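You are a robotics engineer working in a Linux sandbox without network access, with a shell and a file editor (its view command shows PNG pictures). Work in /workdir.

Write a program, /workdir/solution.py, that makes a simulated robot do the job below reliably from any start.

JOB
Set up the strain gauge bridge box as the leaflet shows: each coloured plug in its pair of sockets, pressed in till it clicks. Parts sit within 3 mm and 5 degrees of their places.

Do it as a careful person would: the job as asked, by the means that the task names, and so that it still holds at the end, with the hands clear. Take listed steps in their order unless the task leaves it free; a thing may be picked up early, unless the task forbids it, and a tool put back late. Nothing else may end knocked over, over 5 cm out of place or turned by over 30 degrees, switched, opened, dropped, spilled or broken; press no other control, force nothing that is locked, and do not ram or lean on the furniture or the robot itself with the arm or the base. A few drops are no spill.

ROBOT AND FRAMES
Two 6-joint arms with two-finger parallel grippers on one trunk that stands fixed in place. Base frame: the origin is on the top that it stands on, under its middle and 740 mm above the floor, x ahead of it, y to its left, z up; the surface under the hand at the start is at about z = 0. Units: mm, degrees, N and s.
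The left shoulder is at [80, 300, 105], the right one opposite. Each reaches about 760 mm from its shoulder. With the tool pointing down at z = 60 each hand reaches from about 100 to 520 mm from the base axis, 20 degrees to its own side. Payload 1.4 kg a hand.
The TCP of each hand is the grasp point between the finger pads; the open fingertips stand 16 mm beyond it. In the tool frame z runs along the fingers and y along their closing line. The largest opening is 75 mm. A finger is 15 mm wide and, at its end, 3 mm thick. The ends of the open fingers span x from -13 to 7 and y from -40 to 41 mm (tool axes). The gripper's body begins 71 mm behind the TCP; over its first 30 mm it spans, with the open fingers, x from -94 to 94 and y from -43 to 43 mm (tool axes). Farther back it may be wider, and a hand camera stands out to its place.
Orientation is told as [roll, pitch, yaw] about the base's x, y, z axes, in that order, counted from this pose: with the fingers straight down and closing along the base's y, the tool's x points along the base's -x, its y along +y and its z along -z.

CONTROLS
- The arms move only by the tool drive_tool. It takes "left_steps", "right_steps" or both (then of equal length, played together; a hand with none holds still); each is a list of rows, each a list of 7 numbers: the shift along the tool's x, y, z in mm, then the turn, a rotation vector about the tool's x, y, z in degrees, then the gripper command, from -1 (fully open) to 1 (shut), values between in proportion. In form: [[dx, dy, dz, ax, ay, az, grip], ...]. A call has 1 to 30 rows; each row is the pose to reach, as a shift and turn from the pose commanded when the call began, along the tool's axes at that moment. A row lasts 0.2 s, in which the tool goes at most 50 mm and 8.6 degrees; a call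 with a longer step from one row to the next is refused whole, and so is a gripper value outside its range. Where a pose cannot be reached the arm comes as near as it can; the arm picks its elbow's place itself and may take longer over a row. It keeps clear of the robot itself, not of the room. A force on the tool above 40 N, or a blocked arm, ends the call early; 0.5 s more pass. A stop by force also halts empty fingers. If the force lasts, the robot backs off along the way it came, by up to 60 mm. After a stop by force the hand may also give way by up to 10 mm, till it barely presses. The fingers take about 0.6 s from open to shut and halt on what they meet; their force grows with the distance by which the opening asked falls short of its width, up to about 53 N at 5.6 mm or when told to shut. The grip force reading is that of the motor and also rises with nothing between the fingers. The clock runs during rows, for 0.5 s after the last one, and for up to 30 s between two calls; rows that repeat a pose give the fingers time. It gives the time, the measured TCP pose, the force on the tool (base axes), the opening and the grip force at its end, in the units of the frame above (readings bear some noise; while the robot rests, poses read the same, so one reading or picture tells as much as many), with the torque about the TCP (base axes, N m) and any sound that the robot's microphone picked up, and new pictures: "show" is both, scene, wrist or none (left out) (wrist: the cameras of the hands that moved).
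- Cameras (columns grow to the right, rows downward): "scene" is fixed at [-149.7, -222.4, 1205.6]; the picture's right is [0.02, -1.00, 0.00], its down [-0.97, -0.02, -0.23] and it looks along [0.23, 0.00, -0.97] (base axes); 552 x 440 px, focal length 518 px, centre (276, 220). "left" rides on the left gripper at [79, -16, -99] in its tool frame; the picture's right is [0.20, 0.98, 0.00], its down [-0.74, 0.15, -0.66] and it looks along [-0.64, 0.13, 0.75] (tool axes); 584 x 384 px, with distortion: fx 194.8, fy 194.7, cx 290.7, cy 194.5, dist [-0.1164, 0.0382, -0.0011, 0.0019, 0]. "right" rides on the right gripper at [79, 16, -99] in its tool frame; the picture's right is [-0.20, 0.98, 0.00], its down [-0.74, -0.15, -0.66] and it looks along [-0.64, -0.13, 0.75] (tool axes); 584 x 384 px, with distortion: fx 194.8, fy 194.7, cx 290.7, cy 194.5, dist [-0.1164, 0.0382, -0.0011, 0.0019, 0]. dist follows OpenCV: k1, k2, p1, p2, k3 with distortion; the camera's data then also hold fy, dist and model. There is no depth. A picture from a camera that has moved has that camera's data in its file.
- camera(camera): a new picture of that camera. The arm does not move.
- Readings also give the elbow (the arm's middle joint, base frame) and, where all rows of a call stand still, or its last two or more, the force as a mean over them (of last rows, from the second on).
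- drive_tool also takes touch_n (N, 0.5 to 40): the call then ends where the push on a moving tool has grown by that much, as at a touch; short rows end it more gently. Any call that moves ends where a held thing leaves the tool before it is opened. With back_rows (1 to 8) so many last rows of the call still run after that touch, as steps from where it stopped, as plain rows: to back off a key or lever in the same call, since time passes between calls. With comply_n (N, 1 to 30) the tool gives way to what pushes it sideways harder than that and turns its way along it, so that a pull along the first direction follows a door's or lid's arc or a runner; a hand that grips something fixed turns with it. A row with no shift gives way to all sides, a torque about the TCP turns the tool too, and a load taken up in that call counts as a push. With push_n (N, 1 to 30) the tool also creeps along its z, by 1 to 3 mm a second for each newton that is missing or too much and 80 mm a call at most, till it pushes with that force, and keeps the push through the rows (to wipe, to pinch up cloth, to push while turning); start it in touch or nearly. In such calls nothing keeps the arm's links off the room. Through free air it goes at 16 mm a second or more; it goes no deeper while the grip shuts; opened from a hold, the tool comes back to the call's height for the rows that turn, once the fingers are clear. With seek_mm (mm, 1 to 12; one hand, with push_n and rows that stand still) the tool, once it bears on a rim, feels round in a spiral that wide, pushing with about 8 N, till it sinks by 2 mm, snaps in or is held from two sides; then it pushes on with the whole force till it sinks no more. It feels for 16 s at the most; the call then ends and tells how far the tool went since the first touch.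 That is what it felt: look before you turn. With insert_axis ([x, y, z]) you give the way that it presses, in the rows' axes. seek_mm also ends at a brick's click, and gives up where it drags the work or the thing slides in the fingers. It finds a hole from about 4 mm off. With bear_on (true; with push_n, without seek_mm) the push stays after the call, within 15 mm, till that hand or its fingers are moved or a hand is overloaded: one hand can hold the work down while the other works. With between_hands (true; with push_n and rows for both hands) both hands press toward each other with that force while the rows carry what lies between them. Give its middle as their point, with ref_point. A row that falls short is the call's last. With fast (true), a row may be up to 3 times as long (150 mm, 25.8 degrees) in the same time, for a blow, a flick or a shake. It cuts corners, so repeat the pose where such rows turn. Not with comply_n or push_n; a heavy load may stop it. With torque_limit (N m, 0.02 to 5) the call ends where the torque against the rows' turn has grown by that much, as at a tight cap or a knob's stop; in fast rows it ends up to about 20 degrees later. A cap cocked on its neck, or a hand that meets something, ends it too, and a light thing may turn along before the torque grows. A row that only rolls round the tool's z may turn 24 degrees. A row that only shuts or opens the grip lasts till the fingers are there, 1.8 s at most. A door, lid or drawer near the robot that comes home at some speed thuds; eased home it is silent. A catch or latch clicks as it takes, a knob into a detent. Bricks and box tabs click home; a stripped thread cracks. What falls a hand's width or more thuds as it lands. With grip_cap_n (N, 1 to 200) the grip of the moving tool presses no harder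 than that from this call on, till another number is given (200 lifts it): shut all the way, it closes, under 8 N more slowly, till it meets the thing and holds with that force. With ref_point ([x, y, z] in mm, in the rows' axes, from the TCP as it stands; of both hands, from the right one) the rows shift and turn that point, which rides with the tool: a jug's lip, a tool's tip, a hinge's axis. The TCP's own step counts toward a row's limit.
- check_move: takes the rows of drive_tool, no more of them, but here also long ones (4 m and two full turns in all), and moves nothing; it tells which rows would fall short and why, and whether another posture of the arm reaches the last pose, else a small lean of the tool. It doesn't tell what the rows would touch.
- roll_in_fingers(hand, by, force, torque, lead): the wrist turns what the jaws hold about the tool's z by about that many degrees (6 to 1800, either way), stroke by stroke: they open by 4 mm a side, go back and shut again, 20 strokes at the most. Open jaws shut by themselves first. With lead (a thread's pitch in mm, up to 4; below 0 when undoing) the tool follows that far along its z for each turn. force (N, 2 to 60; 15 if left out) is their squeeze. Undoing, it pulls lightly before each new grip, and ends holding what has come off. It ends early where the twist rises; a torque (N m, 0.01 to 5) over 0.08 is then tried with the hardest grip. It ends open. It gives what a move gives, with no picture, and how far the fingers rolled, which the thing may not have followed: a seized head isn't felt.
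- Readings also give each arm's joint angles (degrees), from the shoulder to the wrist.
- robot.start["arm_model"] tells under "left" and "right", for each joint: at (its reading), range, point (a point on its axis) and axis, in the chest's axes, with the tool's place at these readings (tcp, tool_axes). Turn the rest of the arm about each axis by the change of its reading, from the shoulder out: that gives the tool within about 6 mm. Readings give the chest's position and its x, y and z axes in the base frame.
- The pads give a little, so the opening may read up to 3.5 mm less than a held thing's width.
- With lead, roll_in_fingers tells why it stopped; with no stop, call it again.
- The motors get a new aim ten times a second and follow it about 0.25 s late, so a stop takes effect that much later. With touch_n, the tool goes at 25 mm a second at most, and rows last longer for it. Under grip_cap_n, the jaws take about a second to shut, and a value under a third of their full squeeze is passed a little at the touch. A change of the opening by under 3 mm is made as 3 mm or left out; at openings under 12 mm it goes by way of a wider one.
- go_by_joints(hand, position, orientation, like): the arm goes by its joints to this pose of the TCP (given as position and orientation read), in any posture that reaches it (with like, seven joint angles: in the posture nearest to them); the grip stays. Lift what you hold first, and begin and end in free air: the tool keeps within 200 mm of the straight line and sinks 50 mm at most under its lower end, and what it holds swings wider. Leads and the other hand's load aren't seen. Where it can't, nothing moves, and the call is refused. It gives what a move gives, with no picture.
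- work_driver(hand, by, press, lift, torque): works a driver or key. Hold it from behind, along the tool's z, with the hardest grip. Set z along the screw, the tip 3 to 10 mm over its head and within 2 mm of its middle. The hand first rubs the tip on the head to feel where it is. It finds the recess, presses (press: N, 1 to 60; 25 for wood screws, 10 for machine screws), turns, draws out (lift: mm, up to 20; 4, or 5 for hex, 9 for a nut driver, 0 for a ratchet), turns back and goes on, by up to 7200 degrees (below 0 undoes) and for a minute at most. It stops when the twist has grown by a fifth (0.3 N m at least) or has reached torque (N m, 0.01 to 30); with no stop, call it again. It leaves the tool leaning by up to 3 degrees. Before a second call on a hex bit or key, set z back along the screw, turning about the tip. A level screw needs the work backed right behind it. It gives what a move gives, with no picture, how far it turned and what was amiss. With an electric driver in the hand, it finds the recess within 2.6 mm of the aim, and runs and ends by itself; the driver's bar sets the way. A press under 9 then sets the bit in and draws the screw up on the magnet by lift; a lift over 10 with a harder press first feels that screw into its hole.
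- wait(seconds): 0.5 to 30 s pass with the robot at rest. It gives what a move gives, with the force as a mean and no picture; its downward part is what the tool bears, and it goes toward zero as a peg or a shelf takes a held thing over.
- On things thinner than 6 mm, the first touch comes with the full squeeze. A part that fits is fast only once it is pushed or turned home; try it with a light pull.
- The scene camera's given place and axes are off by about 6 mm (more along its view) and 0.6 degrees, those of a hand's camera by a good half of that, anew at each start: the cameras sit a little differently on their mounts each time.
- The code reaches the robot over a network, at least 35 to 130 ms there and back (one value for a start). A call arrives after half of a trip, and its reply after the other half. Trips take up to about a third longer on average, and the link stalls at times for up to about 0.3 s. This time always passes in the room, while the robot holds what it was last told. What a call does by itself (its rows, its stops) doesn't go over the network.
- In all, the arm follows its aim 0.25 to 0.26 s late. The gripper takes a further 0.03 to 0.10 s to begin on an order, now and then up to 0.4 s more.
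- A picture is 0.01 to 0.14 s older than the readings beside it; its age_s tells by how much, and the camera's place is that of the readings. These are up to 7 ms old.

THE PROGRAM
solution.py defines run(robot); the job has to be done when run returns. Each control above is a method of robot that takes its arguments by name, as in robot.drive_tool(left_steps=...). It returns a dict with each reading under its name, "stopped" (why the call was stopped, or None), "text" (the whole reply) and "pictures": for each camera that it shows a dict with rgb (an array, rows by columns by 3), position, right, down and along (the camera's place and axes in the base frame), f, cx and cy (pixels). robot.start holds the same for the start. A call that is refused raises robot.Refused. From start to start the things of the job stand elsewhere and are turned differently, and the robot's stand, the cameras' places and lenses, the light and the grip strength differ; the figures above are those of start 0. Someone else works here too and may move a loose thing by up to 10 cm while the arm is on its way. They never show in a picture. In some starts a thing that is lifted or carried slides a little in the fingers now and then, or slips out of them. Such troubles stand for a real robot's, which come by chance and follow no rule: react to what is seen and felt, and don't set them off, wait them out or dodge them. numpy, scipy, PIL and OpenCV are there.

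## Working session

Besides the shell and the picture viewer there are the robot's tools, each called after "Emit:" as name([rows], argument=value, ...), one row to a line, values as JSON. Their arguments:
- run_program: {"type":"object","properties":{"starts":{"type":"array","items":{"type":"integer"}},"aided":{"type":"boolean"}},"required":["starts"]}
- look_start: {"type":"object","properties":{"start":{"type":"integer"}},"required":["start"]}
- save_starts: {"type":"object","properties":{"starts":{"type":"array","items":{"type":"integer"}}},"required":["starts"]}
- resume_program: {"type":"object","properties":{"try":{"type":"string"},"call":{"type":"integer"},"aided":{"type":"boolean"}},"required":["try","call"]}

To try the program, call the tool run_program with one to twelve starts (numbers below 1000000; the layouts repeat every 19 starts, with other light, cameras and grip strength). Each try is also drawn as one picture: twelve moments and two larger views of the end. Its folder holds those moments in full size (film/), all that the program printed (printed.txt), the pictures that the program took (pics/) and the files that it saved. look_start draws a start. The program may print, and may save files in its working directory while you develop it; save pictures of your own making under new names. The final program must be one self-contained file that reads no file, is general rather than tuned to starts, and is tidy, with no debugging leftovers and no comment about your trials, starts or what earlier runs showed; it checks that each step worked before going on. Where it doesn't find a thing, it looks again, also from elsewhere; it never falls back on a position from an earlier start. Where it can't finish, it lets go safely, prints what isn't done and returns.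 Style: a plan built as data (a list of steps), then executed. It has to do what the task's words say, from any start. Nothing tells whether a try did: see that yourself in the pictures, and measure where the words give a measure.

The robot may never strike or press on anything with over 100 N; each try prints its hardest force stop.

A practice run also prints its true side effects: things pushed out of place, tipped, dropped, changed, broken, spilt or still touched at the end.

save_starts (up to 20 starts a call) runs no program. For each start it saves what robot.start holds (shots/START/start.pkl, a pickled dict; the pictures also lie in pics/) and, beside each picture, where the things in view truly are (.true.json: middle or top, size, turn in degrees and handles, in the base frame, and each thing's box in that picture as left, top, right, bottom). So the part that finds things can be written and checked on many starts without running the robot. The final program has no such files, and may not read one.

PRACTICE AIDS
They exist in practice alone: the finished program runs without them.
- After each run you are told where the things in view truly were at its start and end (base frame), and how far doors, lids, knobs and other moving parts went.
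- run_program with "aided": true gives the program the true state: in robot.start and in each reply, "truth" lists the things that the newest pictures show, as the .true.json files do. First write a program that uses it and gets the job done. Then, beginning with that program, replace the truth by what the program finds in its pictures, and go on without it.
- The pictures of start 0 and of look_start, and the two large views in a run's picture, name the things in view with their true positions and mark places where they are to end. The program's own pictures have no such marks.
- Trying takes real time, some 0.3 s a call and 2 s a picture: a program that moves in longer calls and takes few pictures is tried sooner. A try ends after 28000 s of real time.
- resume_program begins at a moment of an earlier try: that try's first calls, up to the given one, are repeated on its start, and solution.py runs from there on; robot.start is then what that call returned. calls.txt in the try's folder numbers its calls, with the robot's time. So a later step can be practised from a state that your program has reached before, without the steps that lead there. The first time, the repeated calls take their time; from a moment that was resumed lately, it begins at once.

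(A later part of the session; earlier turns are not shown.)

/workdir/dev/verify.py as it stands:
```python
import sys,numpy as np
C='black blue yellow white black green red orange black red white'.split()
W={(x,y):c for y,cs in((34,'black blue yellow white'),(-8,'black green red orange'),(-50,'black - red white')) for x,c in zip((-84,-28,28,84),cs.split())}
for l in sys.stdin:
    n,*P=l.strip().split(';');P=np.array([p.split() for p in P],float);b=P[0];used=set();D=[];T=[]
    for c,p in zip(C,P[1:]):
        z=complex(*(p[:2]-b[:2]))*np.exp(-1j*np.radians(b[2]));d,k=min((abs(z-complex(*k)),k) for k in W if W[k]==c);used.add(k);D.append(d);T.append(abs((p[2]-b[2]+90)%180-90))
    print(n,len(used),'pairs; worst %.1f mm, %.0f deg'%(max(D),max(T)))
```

Emit:
run_program(starts=[130,131,132,133,135,136,137,138,139,140])

```text
start 130: the program ran to its end; ended at 912 s after 727 calls; force stops 0; side effects: none; picture: runs/036_start130/film.png
truly, at the start (base frame, mm): bridge box middle [258.0, -44.0, 24.0], turned -83.0 degrees; black link plug middle [312.0, 154.0, 31.0], turned -90.0 degrees; blue dummy plug middle [312.0, -264.0, 31.0], turned -90.0 degrees; yellow shunt plug middle [570.0, 206.0, 8.0], turned -46.0 degrees; white gain plug middle [394.0, 41.0, 8.0], turned 133.0 degrees; black link plug middle [201.0, -375.0, 13.0], turned -154.0 degrees; green dummy plug middle [37.0, 121.0, 8.0], turned -62.0 degrees; red shunt plug middle [206.0, -234.0, 14.0], turned -4.0 degrees; orange gain plug middle [312.0, 226.0, 31.0], turned -90.0 degrees; black link plug middle [495.0, 214.0, 8.0], turned -2.0 degrees; red shunt plug middle [312.0, -336.0, 31.0], turned -90.0 degrees; white gain plug middle [313.0, -454.0, 8.0], turned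 -151.0 degrees; resistor board middle [310.0, -300.0, 11.0], turned -90.0 degrees; plug board middle [310.0, 190.0, 11.0], turned -90.0 degrees; leaflet middle [550.0, -55.0, 133.0], turned -90.0 degrees
truly, at the end (base frame, mm): bridge box middle [258.0, -44.0, 24.0], turned -83.0 degrees; black link plug middle [239.0, 38.0, 57.0], turned -83.0 degrees; blue dummy plug middle [288.0, -12.0, 57.0], turned -83.0 degrees; yellow shunt plug middle [295.0, -67.0, 57.0], turned 97.0 degrees; white gain plug middle [302.0, -123.0, 57.0], turned -83.0 degrees; black link plug middle [281.0, 44.0, 57.0], turned 97.0 degrees; green dummy plug middle [246.0, -17.0, 58.0], turned 97.0 degrees; red shunt plug middle [253.0, -72.0, 57.0], turned 97.0 degrees; orange gain plug middle [260.0, -128.0, 57.0], turned -83.0 degrees; black link plug middle [197.0, 33.0, 57.0], turned 97.0 degrees; red shunt plug middle [212.0, -78.0, 57.0], turned 97.0 degrees; white gain plug middle [219.0, -133.0, 57.0], turned 97.0 degrees; resistor board middle [311.0, -300.0, 11.0], turned -90.0 degrees; plug board middle [310.0, 190.0, 11.0], turned -90.0 degrees
plug green into dummy 2: the left arm stopped: row 2 (row 2: the arm would meet the robot's body; short by 8.0 mm and 0.0 degrees)
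The bridge box is set up.

start 131: the program ran to its end; ended at 1068 s after 797 calls; force stops 0; side effects: none; picture: runs/036_start131/film.png
truly, at the start (base frame, mm): bridge box middle [206.0, -228.0, 24.0], turned -92.0 degrees; black link plug middle [268.0, 7.0, 31.0], turned -81.0 degrees; blue dummy plug middle [262.0, -414.0, 31.0], turned -90.0 degrees; yellow shunt plug middle [187.0, 33.0, 14.0], turned -97.0 degrees; white gain plug middle [179.0, 117.0, 12.0], turned -130.0 degrees; black link plug middle [352.0, -318.0, 8.0], turned 163.0 degrees; green dummy plug middle [374.0, 63.0, 12.0], turned 72.0 degrees; red shunt plug middle [333.0, -484.0, 14.0], turned 73.0 degrees; orange gain plug middle [256.0, 78.0, 31.0], turned -81.0 degrees; black link plug middle [345.0, -93.0, 8.0], turned 87.0 degrees; red shunt plug middle [262.0, -486.0, 31.0], turned -90.0 degrees; white gain plug middle [90.0, -448.0, 8.0], turned -5.0 degrees; leaflet middle [531.0, -174.0, 133.0], turned -84.0 degrees; resistor board middle [260.0, -450.0, 11.0], turned -90.0 degrees; plug board middle [260.0, 42.0, 11.0], turned -81.0 degrees
truly, at the end (base frame, mm): bridge box middle [221.0, -231.0, 24.0], turned -91.0 degrees; black link plug middle [257.0, -148.0, 57.0], turned -91.0 degrees; blue dummy plug middle [256.0, -204.0, 57.0], turned -91.0 degrees; yellow shunt plug middle [255.0, -260.0, 57.0], turned -91.0 degrees; white gain plug middle [254.0, -316.0, 57.0], turned -91.0 degrees; black link plug middle [173.0, -146.0, 57.0], turned 89.0 degrees; green dummy plug middle [214.0, -204.0, 58.0], turned -91.0 degrees; red shunt plug middle [171.0, -258.0, 57.0], turned 89.0 degrees; orange gain plug middle [212.0, -315.0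, 57.0], turned -91.0 degrees; black link plug middle [215.0, -147.0, 58.0], turned 89.0 degrees; red shunt plug middle [213.0, -259.0, 58.0], turned -91.0 degrees; white gain plug middle [170.0, -315.0, 57.0], turned -91.0 degrees; resistor board middle [260.0, -450.0, 11.0], turned -90.0 degrees; plug board middle [259.0, 42.0, 11.0], turned -81.0 degrees; leaflet middle [531.0, -174.0, 133.0], turned -84.0 degrees
The bridge box is set up.

start 132: the program ran to its end; ended at 1024 s after 946 calls; force stops 0; side effects: none; picture: runs/036_start132/film.png
truly, at the start (base frame, mm): bridge box middle [292.0, -272.0, 24.0], turned -88.0 degrees; black link plug middle [312.0, -46.0, 31.0], turned -90.0 degrees; blue dummy plug middle [311.0, -465.0, 31.0], turned -88.0 degrees; yellow shunt plug middle [267.0, -100.0, 10.0], turned 175.0 degrees; white gain plug middle [107.0, -128.0, 8.0], turned 71.0 degrees; black link plug middle [346.0, -658.0, 8.0], turned -118.0 degrees; green dummy plug middle [274.0, 54.0, 14.0], turned -150.0 degrees; red shunt plug middle [158.0, -215.0, 8.0], turned 114.0 degrees; orange gain plug middle [312.0, 26.0, 31.0], turned -90.0 degrees; black link plug middle [286.0, 131.0, 8.0], turned -132.0 degrees; red shunt plug middle [313.0, -537.0, 31.0], turned -88.0 degrees; white gain plug middle [126.0, -401.0, 8.0], turned 51.0 degrees; leaflet middle [556.0, -243.0, 133.0], turned -96.0 degrees; resistor board middle [310.0, -501.0, 11.0], turned -88.0 degrees; plug board middle [310.0, -10.0, 11.0], turned -90.0 degrees
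truly, at the end (base frame, mm): bridge box middle [292.0, -272.0, 24.0], turned -88.0 degrees; black link plug middle [281.0, -189.0, 57.0], turned -88.0 degrees; blue dummy plug middle [325.0, -243.0, 57.0], turned -88.0 degrees; yellow shunt plug middle [327.0, -299.0, 57.0], turned -88.0 degrees; white gain plug middle [329.0, -355.0, 57.0], turned -88.0 degrees; black link plug middle [239.0, -191.0, 58.0], turned -88.0 degrees; green dummy plug middle [283.0, -245.0, 57.0], turned -88.0 degrees; red shunt plug middle [243.0, -302.0, 57.0], turned -88.0 degrees; orange gain plug middle [287.0, -356.0, 57.0], turned -88.0 degrees; black link plug middle [323.0, -188.0, 57.0], turned -88.0 degrees; red shunt plug middle [285.0, -301.0, 57.0], turned -88.0 degrees; white gain plug middle [245.0, -357.0, 58.0], turned -88.0 degrees; resistor board middle [310.0, -501.0, 11.0], turned -88.0 degrees; leaflet middle [556.0, -243.0, 133.0], turned -96.0 degrees; plug board middle [310.0, -10.0, 11.0], turned -90.0 degrees
plug yellow into shunt 1: the yellow plug has moved
plug yellow into shunt 1: the yellow plug has moved
plug green into dummy 2: the left arm stopped: row 4 (row 4: the arm would meet the robot's body; short by 6.0 mm and 0.0 degrees)
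plug green into dummy 2: the left arm stopped: row 4 (row 4: the arm would meet the robot's body; short by 6.0 mm and 0.0 degrees)
The bridge box is set up.

start 133: the program ran to its end; ended at 1116 s after 733 calls; force stops 0; side effects: none; picture: runs/036_start133/film.png
truly, at the start (base frame, mm): bridge box middle [228.0, -300.0, 24.0], turned -80.0 degrees; black link plug middle [262.0, -96.0, 31.0], turned -90.0 degrees; blue dummy plug middle [262.0, -514.0, 31.0], turned -90.0 degrees; yellow shunt plug middle [13.0, -110.0, 8.0], turned 33.0 degrees; white gain plug middle [369.0, -193.0, 8.0], turned -2.0 degrees; black link plug middle [52.0, -476.0, 8.0], turned -5.0 degrees; green dummy plug middle [404.0, 32.0, 8.0], turned 96.0 degrees; red shunt plug middle [255.0, -684.0, 8.0], turned -119.0 degrees; orange gain plug middle [262.0, -24.0, 31.0], turned -90.0 degrees; black link plug middle [331.0, 97.0, 8.0], turned 32.0 degrees; red shunt plug middle [262.0, -586.0, 31.0], turned -90.0 degrees; white gain plug middle [82.0, -704.0, 8.0], turned 144.0 degrees; leaflet middle [508.0, -290.0, 133.0], turned -89.0 degrees; plug board middle [260.0, -60.0, 11.0], turned -90.0 degrees; resistor board middle [260.0, -550.0, 11.0], turned -90.0 degrees
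truly, at the end (base frame, mm): bridge box middle [228.0, -300.0, 24.0], turned -80.0 degrees; black link plug middle [246.0, -211.0, 57.0], turned -80.0 degrees; blue dummy plug middle [256.0, -267.0, 57.0], turned -80.0 degrees; yellow shunt plug middle [266.0, -322.0, 57.0], turned -80.0 degrees; white gain plug middle [276.0, -377.0, 57.0], turned -80.0 degrees; black link plug middle [163.0, -226.0, 58.0], turned 100.0 degrees; green dummy plug middle [215.0, -274.0, 57.0], turned -80.0 degrees; red shunt plug middle [184.0, -338.0, 58.0], turned -80.0 degrees; orange gain plug middle [235.0, -384.0, 57.0], turned -80.0 degrees; black link plug middle [205.0, -220.0, 57.0], turned -80.0 degrees; red shunt plug middle [225.0, -329.0, 57.0], turned -80.0 degrees; white gain plug middle [194.0, -392.0, 58.0], turned -80.0 degrees; resistor board middle [259.0, -550.0, 11.0], turned -90.0 degrees; leaflet middle [508.0, -290.0, 133.0], turned -89.0 degrees; plug board middle [260.0, -60.0, 11.0], turned -90.0 degrees
plug black into bridge 2: the black plug is not where it was
The bridge box is set up.

start 135: the program ran to its end; ended at 928 s after 860 calls; force stops 1, the hardest at 40 N; side effects: none; picture: runs/036_start135/film.png
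truly, at the start (base frame, mm): bridge box middle [313.0, -156.0, 24.0], turned -83.0 degrees; black link plug middle [313.0, 54.0, 31.0], turned -90.0 degrees; blue dummy plug middle [312.0, -364.0, 31.0], turned -90.0 degrees; yellow shunt plug middle [281.0, 57.0, 17.0], turned -90.0 degrees; white gain plug middle [148.0, 11.0, 8.0], turned 129.0 degrees; black link plug middle [348.0, -454.0, 14.0], turned 156.0 degrees; green dummy plug middle [470.0, 92.0, 8.0], turned -34.0 degrees; red shunt plug middle [326.0, -554.0, 8.0], turned 121.0 degrees; orange gain plug middle [312.0, 126.0, 31.0], turned -90.0 degrees; black link plug middle [411.0, 175.0, 12.0], turned -99.0 degrees; red shunt plug middle [312.0, -436.0, 31.0], turned -90.0 degrees; white gain plug middle [179.0, -282.0, 8.0], turned 91.0 degrees; resistor board middle [310.0, -400.0, 11.0], turned -90.0 degrees; leaflet middle [543.0, -182.0, 133.0], turned -89.0 degrees; plug board middle [310.0, 90.0, 11.0], turned -90.0 degrees
truly, at the end (base frame, mm): bridge box middle [313.0, -156.0, 24.0], turned -83.0 degrees; black link plug middle [336.0, -68.0, 57.0], turned -83.0 degrees; blue dummy plug middle [343.0, -124.0, 57.0], turned -83.0 degrees; yellow shunt plug middle [350.0, -179.0, 57.0], turned 97.0 degrees; white gain plug middle [357.0, -235.0, 57.0], turned -83.0 degrees; black link plug middle [252.0, -78.0, 57.0], turned 97.0 degrees; green dummy plug middle [301.0, -129.0, 57.0], turned -83.0 degrees; red shunt plug middle [267.0, -190.0, 57.0], turned -83.0 degrees; orange gain plug middle [316.0, -240.0, 57.0], turned -83.0 degrees; black link plug middle [294.0, -74.0, 57.0], turned 97.0 degrees; red shunt plug middle [308.0, -185.0, 57.0], turned -83.0 degrees; white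 gain plug middle [274.0, -246.0, 57.0], turned -83.0 degrees; resistor board middle [310.0, -400.0, 11.0], turned -90.0 degrees; plug board middle [304.0, 94.0, 11.0], turned -90.0 degrees; leaflet middle [543.0, -182.0, 133.0], turned -89.0 degrees
plug black into bridge 2: the black plug has moved
plug white into gain 3: the right arm stopped: row 1 (row 1: the arm would meet the robot's body; short by 6.0 mm and 0.0 degrees)
The bridge box is set up.

start 136: the program ran to its end; ended at 1108 s after 788 calls; force stops 0; side effects: none; picture: runs/036_start136/film.png
truly, at the start (base frame, mm): bridge box middle [285.0, -255.0, 24.0], turned -90.0 degrees; black link plug middle [317.0, -45.0, 31.0], turned -89.0 degrees; blue dummy plug middle [312.0, -464.0, 31.0], turned -90.0 degrees; yellow shunt plug middle [149.0, -109.0, 8.0], turned -16.0 degrees; white gain plug middle [86.0, -140.0, 8.0], turned -93.0 degrees; black link plug middle [158.0, -486.0, 8.0], turned -165.0 degrees; green dummy plug middle [124.0, -3.0, 8.0], turned 88.0 degrees; red shunt plug middle [172.0, -321.0, 8.0], turned 6.0 degrees; orange gain plug middle [315.0, 27.0, 31.0], turned -89.0 degrees; black link plug middle [409.0, -164.0, 8.0], turned 122.0 degrees; red shunt plug middle [312.0, -536.0, 31.0], turned -90.0 degrees; white gain plug middle [341.0, -455.0, 14.0], turned -4.0 degrees; leaflet middle [570.0, -229.0, 133.0], turned -91.0 degrees; resistor board middle [310.0, -500.0, 11.0], turned -90.0 degrees; plug board middle [314.0, -9.0, 11.0], turned -89.0 degrees
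truly, at the end (base frame, mm): bridge box middle [285.0, -255.0, 24.0], turned -90.0 degrees; black link plug middle [319.0, -171.0, 57.0], turned -90.0 degrees; blue dummy plug middle [319.0, -227.0, 57.0], turned -90.0 degrees; yellow shunt plug middle [319.0, -283.0, 57.0], turned -90.0 degrees; white gain plug middle [319.0, -339.0, 57.0], turned -90.0 degrees; black link plug middle [277.0, -171.0, 57.0], turned -90.0 degrees; green dummy plug middle [277.0, -227.0, 57.0], turned -90.0 degrees; red shunt plug middle [235.0, -283.0, 57.0], turned -90.0 degrees; orange gain plug middle [277.0, -339.0, 57.0], turned -90.0 degrees; black link plug middle [235.0, -171.0, 57.0], turned -90.0 degrees; red shunt plug middle [277.0, -283.0, 57.0], turned -90.0 degrees; white gain plug middle [235.0, -339.0, 57.0], turned -90.0 degrees; resistor board middle [310.0, -500.0, 11.0], turned -90.0 degrees; leaflet middle [570.0, -229.0, 133.0], turned -91.0 degrees; plug board middle [314.0, -9.0, 11.0], turned -89.0 degrees
plug yellow into shunt 1: the yellow plug is not where it was
The bridge box is set up.

start 137: the program ran to its end; ended at 932 s after 662 calls; force stops 0; side effects: none; picture: runs/036_start137/film.png
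truly, at the start (base frame, mm): bridge box middle [285.0, -155.0, 24.0], turned -90.0 degrees; black link plug middle [310.0, 52.0, 31.0], turned -95.0 degrees; blue dummy plug middle [312.0, -364.0, 31.0], turned -90.0 degrees; yellow shunt plug middle [395.0, -38.0, 8.0], turned 104.0 degrees; white gain plug middle [407.0, -110.0, 8.0], turned 120.0 degrees; black link plug middle [428.0, -410.0, 8.0], turned 97.0 degrees; green dummy plug middle [351.0, 225.0, 8.0], turned -108.0 degrees; red shunt plug middle [184.0, -351.0, 10.0], turned 77.0 degrees; orange gain plug middle [315.0, 124.0, 31.0], turned -95.0 degrees; black link plug middle [437.0, 97.0, 11.0], turned -21.0 degrees; red shunt plug middle [312.0, -436.0, 31.0], turned -90.0 degrees; white gain plug middle [157.0, -115.0, 8.0], turned -147.0 degrees; resistor board middle [310.0, -400.0, 11.0], turned -90.0 degrees; leaflet middle [583.0, -194.0, 133.0], turned -85.0 degrees; plug board middle [310.0, 88.0, 11.0], turned -95.0 degrees
truly, at the end (base frame, mm): bridge box middle [285.0, -155.0, 24.0], turned -90.0 degrees; black link plug middle [319.0, -71.0, 57.0], turned -90.0 degrees; blue dummy plug middle [319.0, -127.0, 57.0], turned 90.0 degrees; yellow shunt plug middle [319.0, -183.0, 57.0], turned -90.0 degrees; white gain plug middle [235.0, -239.0, 57.0], turned -90.0 degrees; black link plug middle [235.0, -71.0, 57.0], turned 90.0 degrees; green dummy plug middle [277.0, -127.0, 57.0], turned 90.0 degrees; red shunt plug middle [235.0, -183.0, 57.0], turned -90.0 degrees; orange gain plug middle [277.0, -239.0, 57.0], turned -90.0 degrees; black link plug middle [277.0, -71.0, 58.0], turned 90.0 degrees; red shunt plug middle [277.0, -183.0, 57.0], turned -90.0 degrees;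 white gain plug middle [319.0, -239.0, 57.0], turned -90.0 degrees; resistor board middle [310.0, -400.0, 11.0], turned -90.0 degrees; plug board middle [310.0, 88.0, 11.0], turned -95.0 degrees; leaflet middle [583.0, -194.0, 133.0], turned -85.0 degrees
The bridge box is set up.

start 138: the program ran to its end; ended at 970 s after 647 calls; force stops 0; side effects: none; picture: runs/036_start138/film.png
truly, at the start (base frame, mm): bridge box middle [299.0, -240.0, 24.0], turned -86.0 degrees; black link plug middle [312.0, -46.0, 31.0], turned -90.0 degrees; blue dummy plug middle [286.0, -463.0, 31.0], turned -99.0 degrees; yellow shunt plug middle [121.0, -143.0, 8.0], turned 15.0 degrees; white gain plug middle [253.0, 85.0, 11.0], turned 50.0 degrees; black link plug middle [379.0, -456.0, 14.0], turned 130.0 degrees; green dummy plug middle [506.0, 27.0, 8.0], turned -87.0 degrees; red shunt plug middle [185.0, -176.0, 8.0], turned -26.0 degrees; orange gain plug middle [312.0, 26.0, 31.0], turned -90.0 degrees; black link plug middle [427.0, 3.0, 12.0], turned 128.0 degrees; red shunt plug middle [275.0, -534.0, 31.0], turned -99.0 degrees; white gain plug middle [231.0, -584.0, 11.0], turned 124.0 degrees; leaflet middle [558.0, -283.0, 133.0], turned -82.0 degrees; resistor board middle [278.0, -498.0, 11.0], turned -99.0 degrees; plug board middle [310.0, -10.0, 11.0], turned -90.0 degrees
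truly, at the end (base frame, mm): bridge box middle [299.0, -240.0, 24.0], turned -86.0 degrees; black link plug middle [327.0, -153.0, 57.0], turned -86.0 degrees; blue dummy plug middle [331.0, -210.0, 57.0], turned -86.0 degrees; yellow shunt plug middle [335.0, -265.0, 57.0], turned -86.0 degrees; white gain plug middle [338.0, -321.0, 57.0], turned -86.0 degrees; black link plug middle [243.0, -160.0, 57.0], turned -86.0 degrees; green dummy plug middle [289.0, -213.0, 58.0], turned -86.0 degrees; red shunt plug middle [251.0, -271.0, 57.0], turned -86.0 degrees; orange gain plug middle [296.0, -324.0, 57.0], turned -86.0 degrees; black link plug middle [285.0, -157.0, 57.0], turned -86.0 degrees; red shunt plug middle [293.0, -268.0, 57.0], turned -86.0 degrees; white gain plug middle [255.0, -327.0, 57.0], turned -86.0 degrees; resistor board middle [278.0, -498.0, 11.0], turned -99.0 degrees; leaflet middle [558.0, -283.0, 133.0], turned -82.0 degrees; plug board middle [310.0, -10.0, 11.0], turned -90.0 degrees
plug white into gain 3: the white plug is not where it was
The bridge box is set up.

start 139: the program ran to its end; ended at 998 s after 717 calls; force stops 0; side effects: none; picture: runs/036_start139/film.png
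truly, at the start (base frame, mm): bridge box middle [248.0, -145.0, 24.0], turned -88.0 degrees; black link plug middle [288.0, 50.0, 31.0], turned -94.0 degrees; blue dummy plug middle [293.0, -363.0, 31.0], turned -92.0 degrees; yellow shunt plug middle [229.0, 80.0, 14.0], turned 177.0 degrees; white gain plug middle [381.0, -79.0, 8.0], turned -143.0 degrees; black link plug middle [399.0, -320.0, 13.0], turned 124.0 degrees; green dummy plug middle [190.0, 33.0, 14.0], turned -136.0 degrees; red shunt plug middle [380.0, -429.0, 14.0], turned -69.0 degrees; orange gain plug middle [292.0, 122.0, 31.0], turned -94.0 degrees; black link plug middle [373.0, 27.0, 14.0], turned -2.0 degrees; red shunt plug middle [291.0, -435.0, 31.0], turned -92.0 degrees; white gain plug middle [200.0, -315.0, 13.0], turned -77.0 degrees; resistor board middle [290.0, -399.0, 11.0], turned -92.0 degrees; leaflet middle [582.0, -154.0, 133.0], turned -92.0 degrees; plug board middle [288.0, 86.0, 11.0], turned -94.0 degrees
truly, at the end (base frame, mm): bridge box middle [248.0, -145.0, 24.0], turned -88.0 degrees; black link plug middle [238.0, -60.0, 57.0], turned -88.0 degrees; blue dummy plug middle [281.0, -116.0, 57.0], turned 92.0 degrees; yellow shunt plug middle [283.0, -172.0, 57.0], turned -88.0 degrees; white gain plug middle [284.0, -228.0, 57.0], turned -88.0 degrees; black link plug middle [280.0, -59.0, 57.0], turned 92.0 degrees; green dummy plug middle [239.0, -117.0, 57.0], turned 92.0 degrees; red shunt plug middle [199.0, -174.0, 57.0], turned 92.0 degrees; orange gain plug middle [242.0, -229.0, 57.0], turned -88.0 degrees; black link plug middle [196.0, -62.0, 57.0], turned 92.0 degrees; red shunt plug middle [241.0, -173.0, 57.0], turned -88.0 degrees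; white gain plug middle [200.0, -230.0, 58.0], turned -88.0 degrees; resistor board middle [290.0, -399.0, 11.0], turned -92.0 degrees; plug board middle [287.0, 86.0, 11.0], turned -94.0 degrees; leaflet middle [582.0, -154.0, 133.0], turned -92.0 degrees
plug white into gain 1: the white plug is not where it was
The bridge box is set up.

start 140: the program ran to its end; ended at 1079 s after 740 calls; force stops 0; side effects: none; picture: runs/036_start140/film.png
truly, at the start (base frame, mm): bridge box middle [297.0, -241.0, 24.0], turned -87.0 degrees; black link plug middle [312.0, -46.0, 31.0], turned -90.0 degrees; blue dummy plug middle [328.0, -461.0, 31.0], turned -99.0 degrees; yellow shunt plug middle [168.0, 115.0, 8.0], turned -45.0 degrees; white gain plug middle [245.0, -11.0, 14.0], turned -81.0 degrees; black link plug middle [341.0, -401.0, 10.0], turned 15.0 degrees; green dummy plug middle [472.0, 3.0, 8.0], turned -151.0 degrees; red shunt plug middle [157.0, -376.0, 8.0], turned -167.0 degrees; orange gain plug middle [312.0, 26.0, 31.0], turned -90.0 degrees; black link plug middle [420.0, -69.0, 13.0], turned 92.0 degrees; red shunt plug middle [317.0, -532.0, 31.0], turned -99.0 degrees; white gain plug middle [412.0, -567.0, 14.0], turned -147.0 degrees; resistor board middle [321.0, -496.0, 11.0], turned -99.0 degrees; plug board middle [310.0, -10.0, 11.0], turned -90.0 degrees; leaflet middle [574.0, -272.0, 133.0], turned -90.0 degrees
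truly, at the end (base frame, mm): bridge box middle [297.0, -241.0, 24.0], turned -87.0 degrees; black link plug middle [328.0, -156.0, 57.0], turned -87.0 degrees; blue dummy plug middle [330.0, -212.0, 57.0], turned -87.0 degrees; yellow shunt plug middle [332.0, -268.0, 57.0], turned -87.0 degrees; white gain plug middle [251.0, -327.0, 57.0], turned -87.0 degrees; black link plug middle [244.0, -159.0, 57.0], turned 93.0 degrees; green dummy plug middle [288.0, -213.0, 57.0], turned -87.0 degrees; red shunt plug middle [249.0, -271.0, 57.0], turned -87.0 degrees; orange gain plug middle [293.0, -325.0, 57.0], turned -87.0 degrees; black link plug middle [286.0, -158.0, 57.0], turned -87.0 degrees; red shunt plug middle [291.0, -269.0, 57.0], turned -87.0 degrees; white gain plug middle [335.0, -323.0, 57.0], turned -87.0 degrees; resistor board middle [321.0, -496.0, 11.0], turned -99.0 degrees; leaflet middle [574.0, -272.0, 133.0], turned -90.0 degrees; plug board middle [310.0, -10.0, 11.0], turned -90.0 degrees
plug green into dummy 2: the green plug has moved
plug green into dummy 2: the green plug is not where it was
The bridge box is set up.
```

```bash
cd /workdir; ./py dev/verify.py <<'EOF'
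130;258 -44 -83;239 38 -83;288 -12 -83;295 -67 97;302 -123 -83;281 44 97;246 -17 97;253 -72 97;260 -128 -83;197 33 97;212 -78 97;219 -133 97
131;221 -231 -91;257 -148 -91;256 -204 -91;255 -260 -91;254 -316 -91;173 -146 89;214 -204 -91;171 -258 89;212 -315 -91;215 -147 89;213 -259 -91;170 -315 -91
132;292 -272 -88;281 -189 -88;325 -243 -88;327 -299 -88;329 -355 -88;239 -191 -88;283 -245 -88;243 -302 -88;287 -356 -88;323 -188 -88;285 -301 -88;245 -357 -88
133;228 -300 -80;246 -211 -80;256 -267 -80;266 -322 -80;276 -377 -80;163 -226 100;215 -274 -80;184 -338 -80;235 -384 -80;205 -220 -80;225 -329 -80;194 -392 -80
135;313 -156 -83;336 -68 -83;343 -124 -83;350 -179 97;357 -235 -83;252 -78 97;301 -129 -83;267 -190 -83;316 -240 -83;294 -74 97;308 -185 -83;274 -246 -83
136;285 -255 -90;319 -171 -90;319 -227 -90;319 -283 -90;319 -339 -90;277 -171 -90;277 -227 -90;235 -283 -90;277 -339 -90;235 -171 -90;277 -283 -90;235 -339 -90
137;285 -155 -90;319 -71 -90;319 -127 90;319 -183 -90;235 -239 -90;235 -71 90;277 -127 90;235 -183 -90;277 -239 -90;277 -71 90;277 -183 -90;319 -239 -90
138;299 -240 -86;327 -153 -86;331 -210 -86;335 -265 -86;338 -321 -86;243 -160 -86;289 -213 -86;251 -271 -86;296 -324 -86;285 -157 -86;293 -268 -86;255 -327 -86
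139;248 -145 -88;238 -60 -88;281 -116 92;283 -172 -88;284 -228 -88;280 -59 92;239 -117 92;199 -174 92;242 -229 -88;196 -62 92;241 -173 -88;200 -230 -88
140;297 -241 -87;328 -156 -87;330 -212 -87;332 -268 -87;251 -327 -87;244 -159 93;288 -213 -87;249 -271 -87;293 -325 -87;286 -158 -87;291 -269 -87;335 -323 -87
EOF
cmp solution.py dev/core.py && echo current
```

```text
130 11 pairs; worst 1.2 mm, 0 deg
131 11 pairs; worst 1.2 mm, 0 deg
132 11 pairs; worst 1.2 mm, 0 deg
133 11 pairs; worst 1.8 mm, 0 deg
135 11 pairs; worst 1.3 mm, 0 deg
136 11 pairs; worst 0.0 mm, 0 deg
137 11 pairs; worst 0.0 mm, 0 deg
138 11 pairs; worst 0.9 mm, 0 deg
139 11 pairs; worst 1.6 mm, 0 deg
140 11 pairs; worst 1.6 mm, 0 deg
current
```

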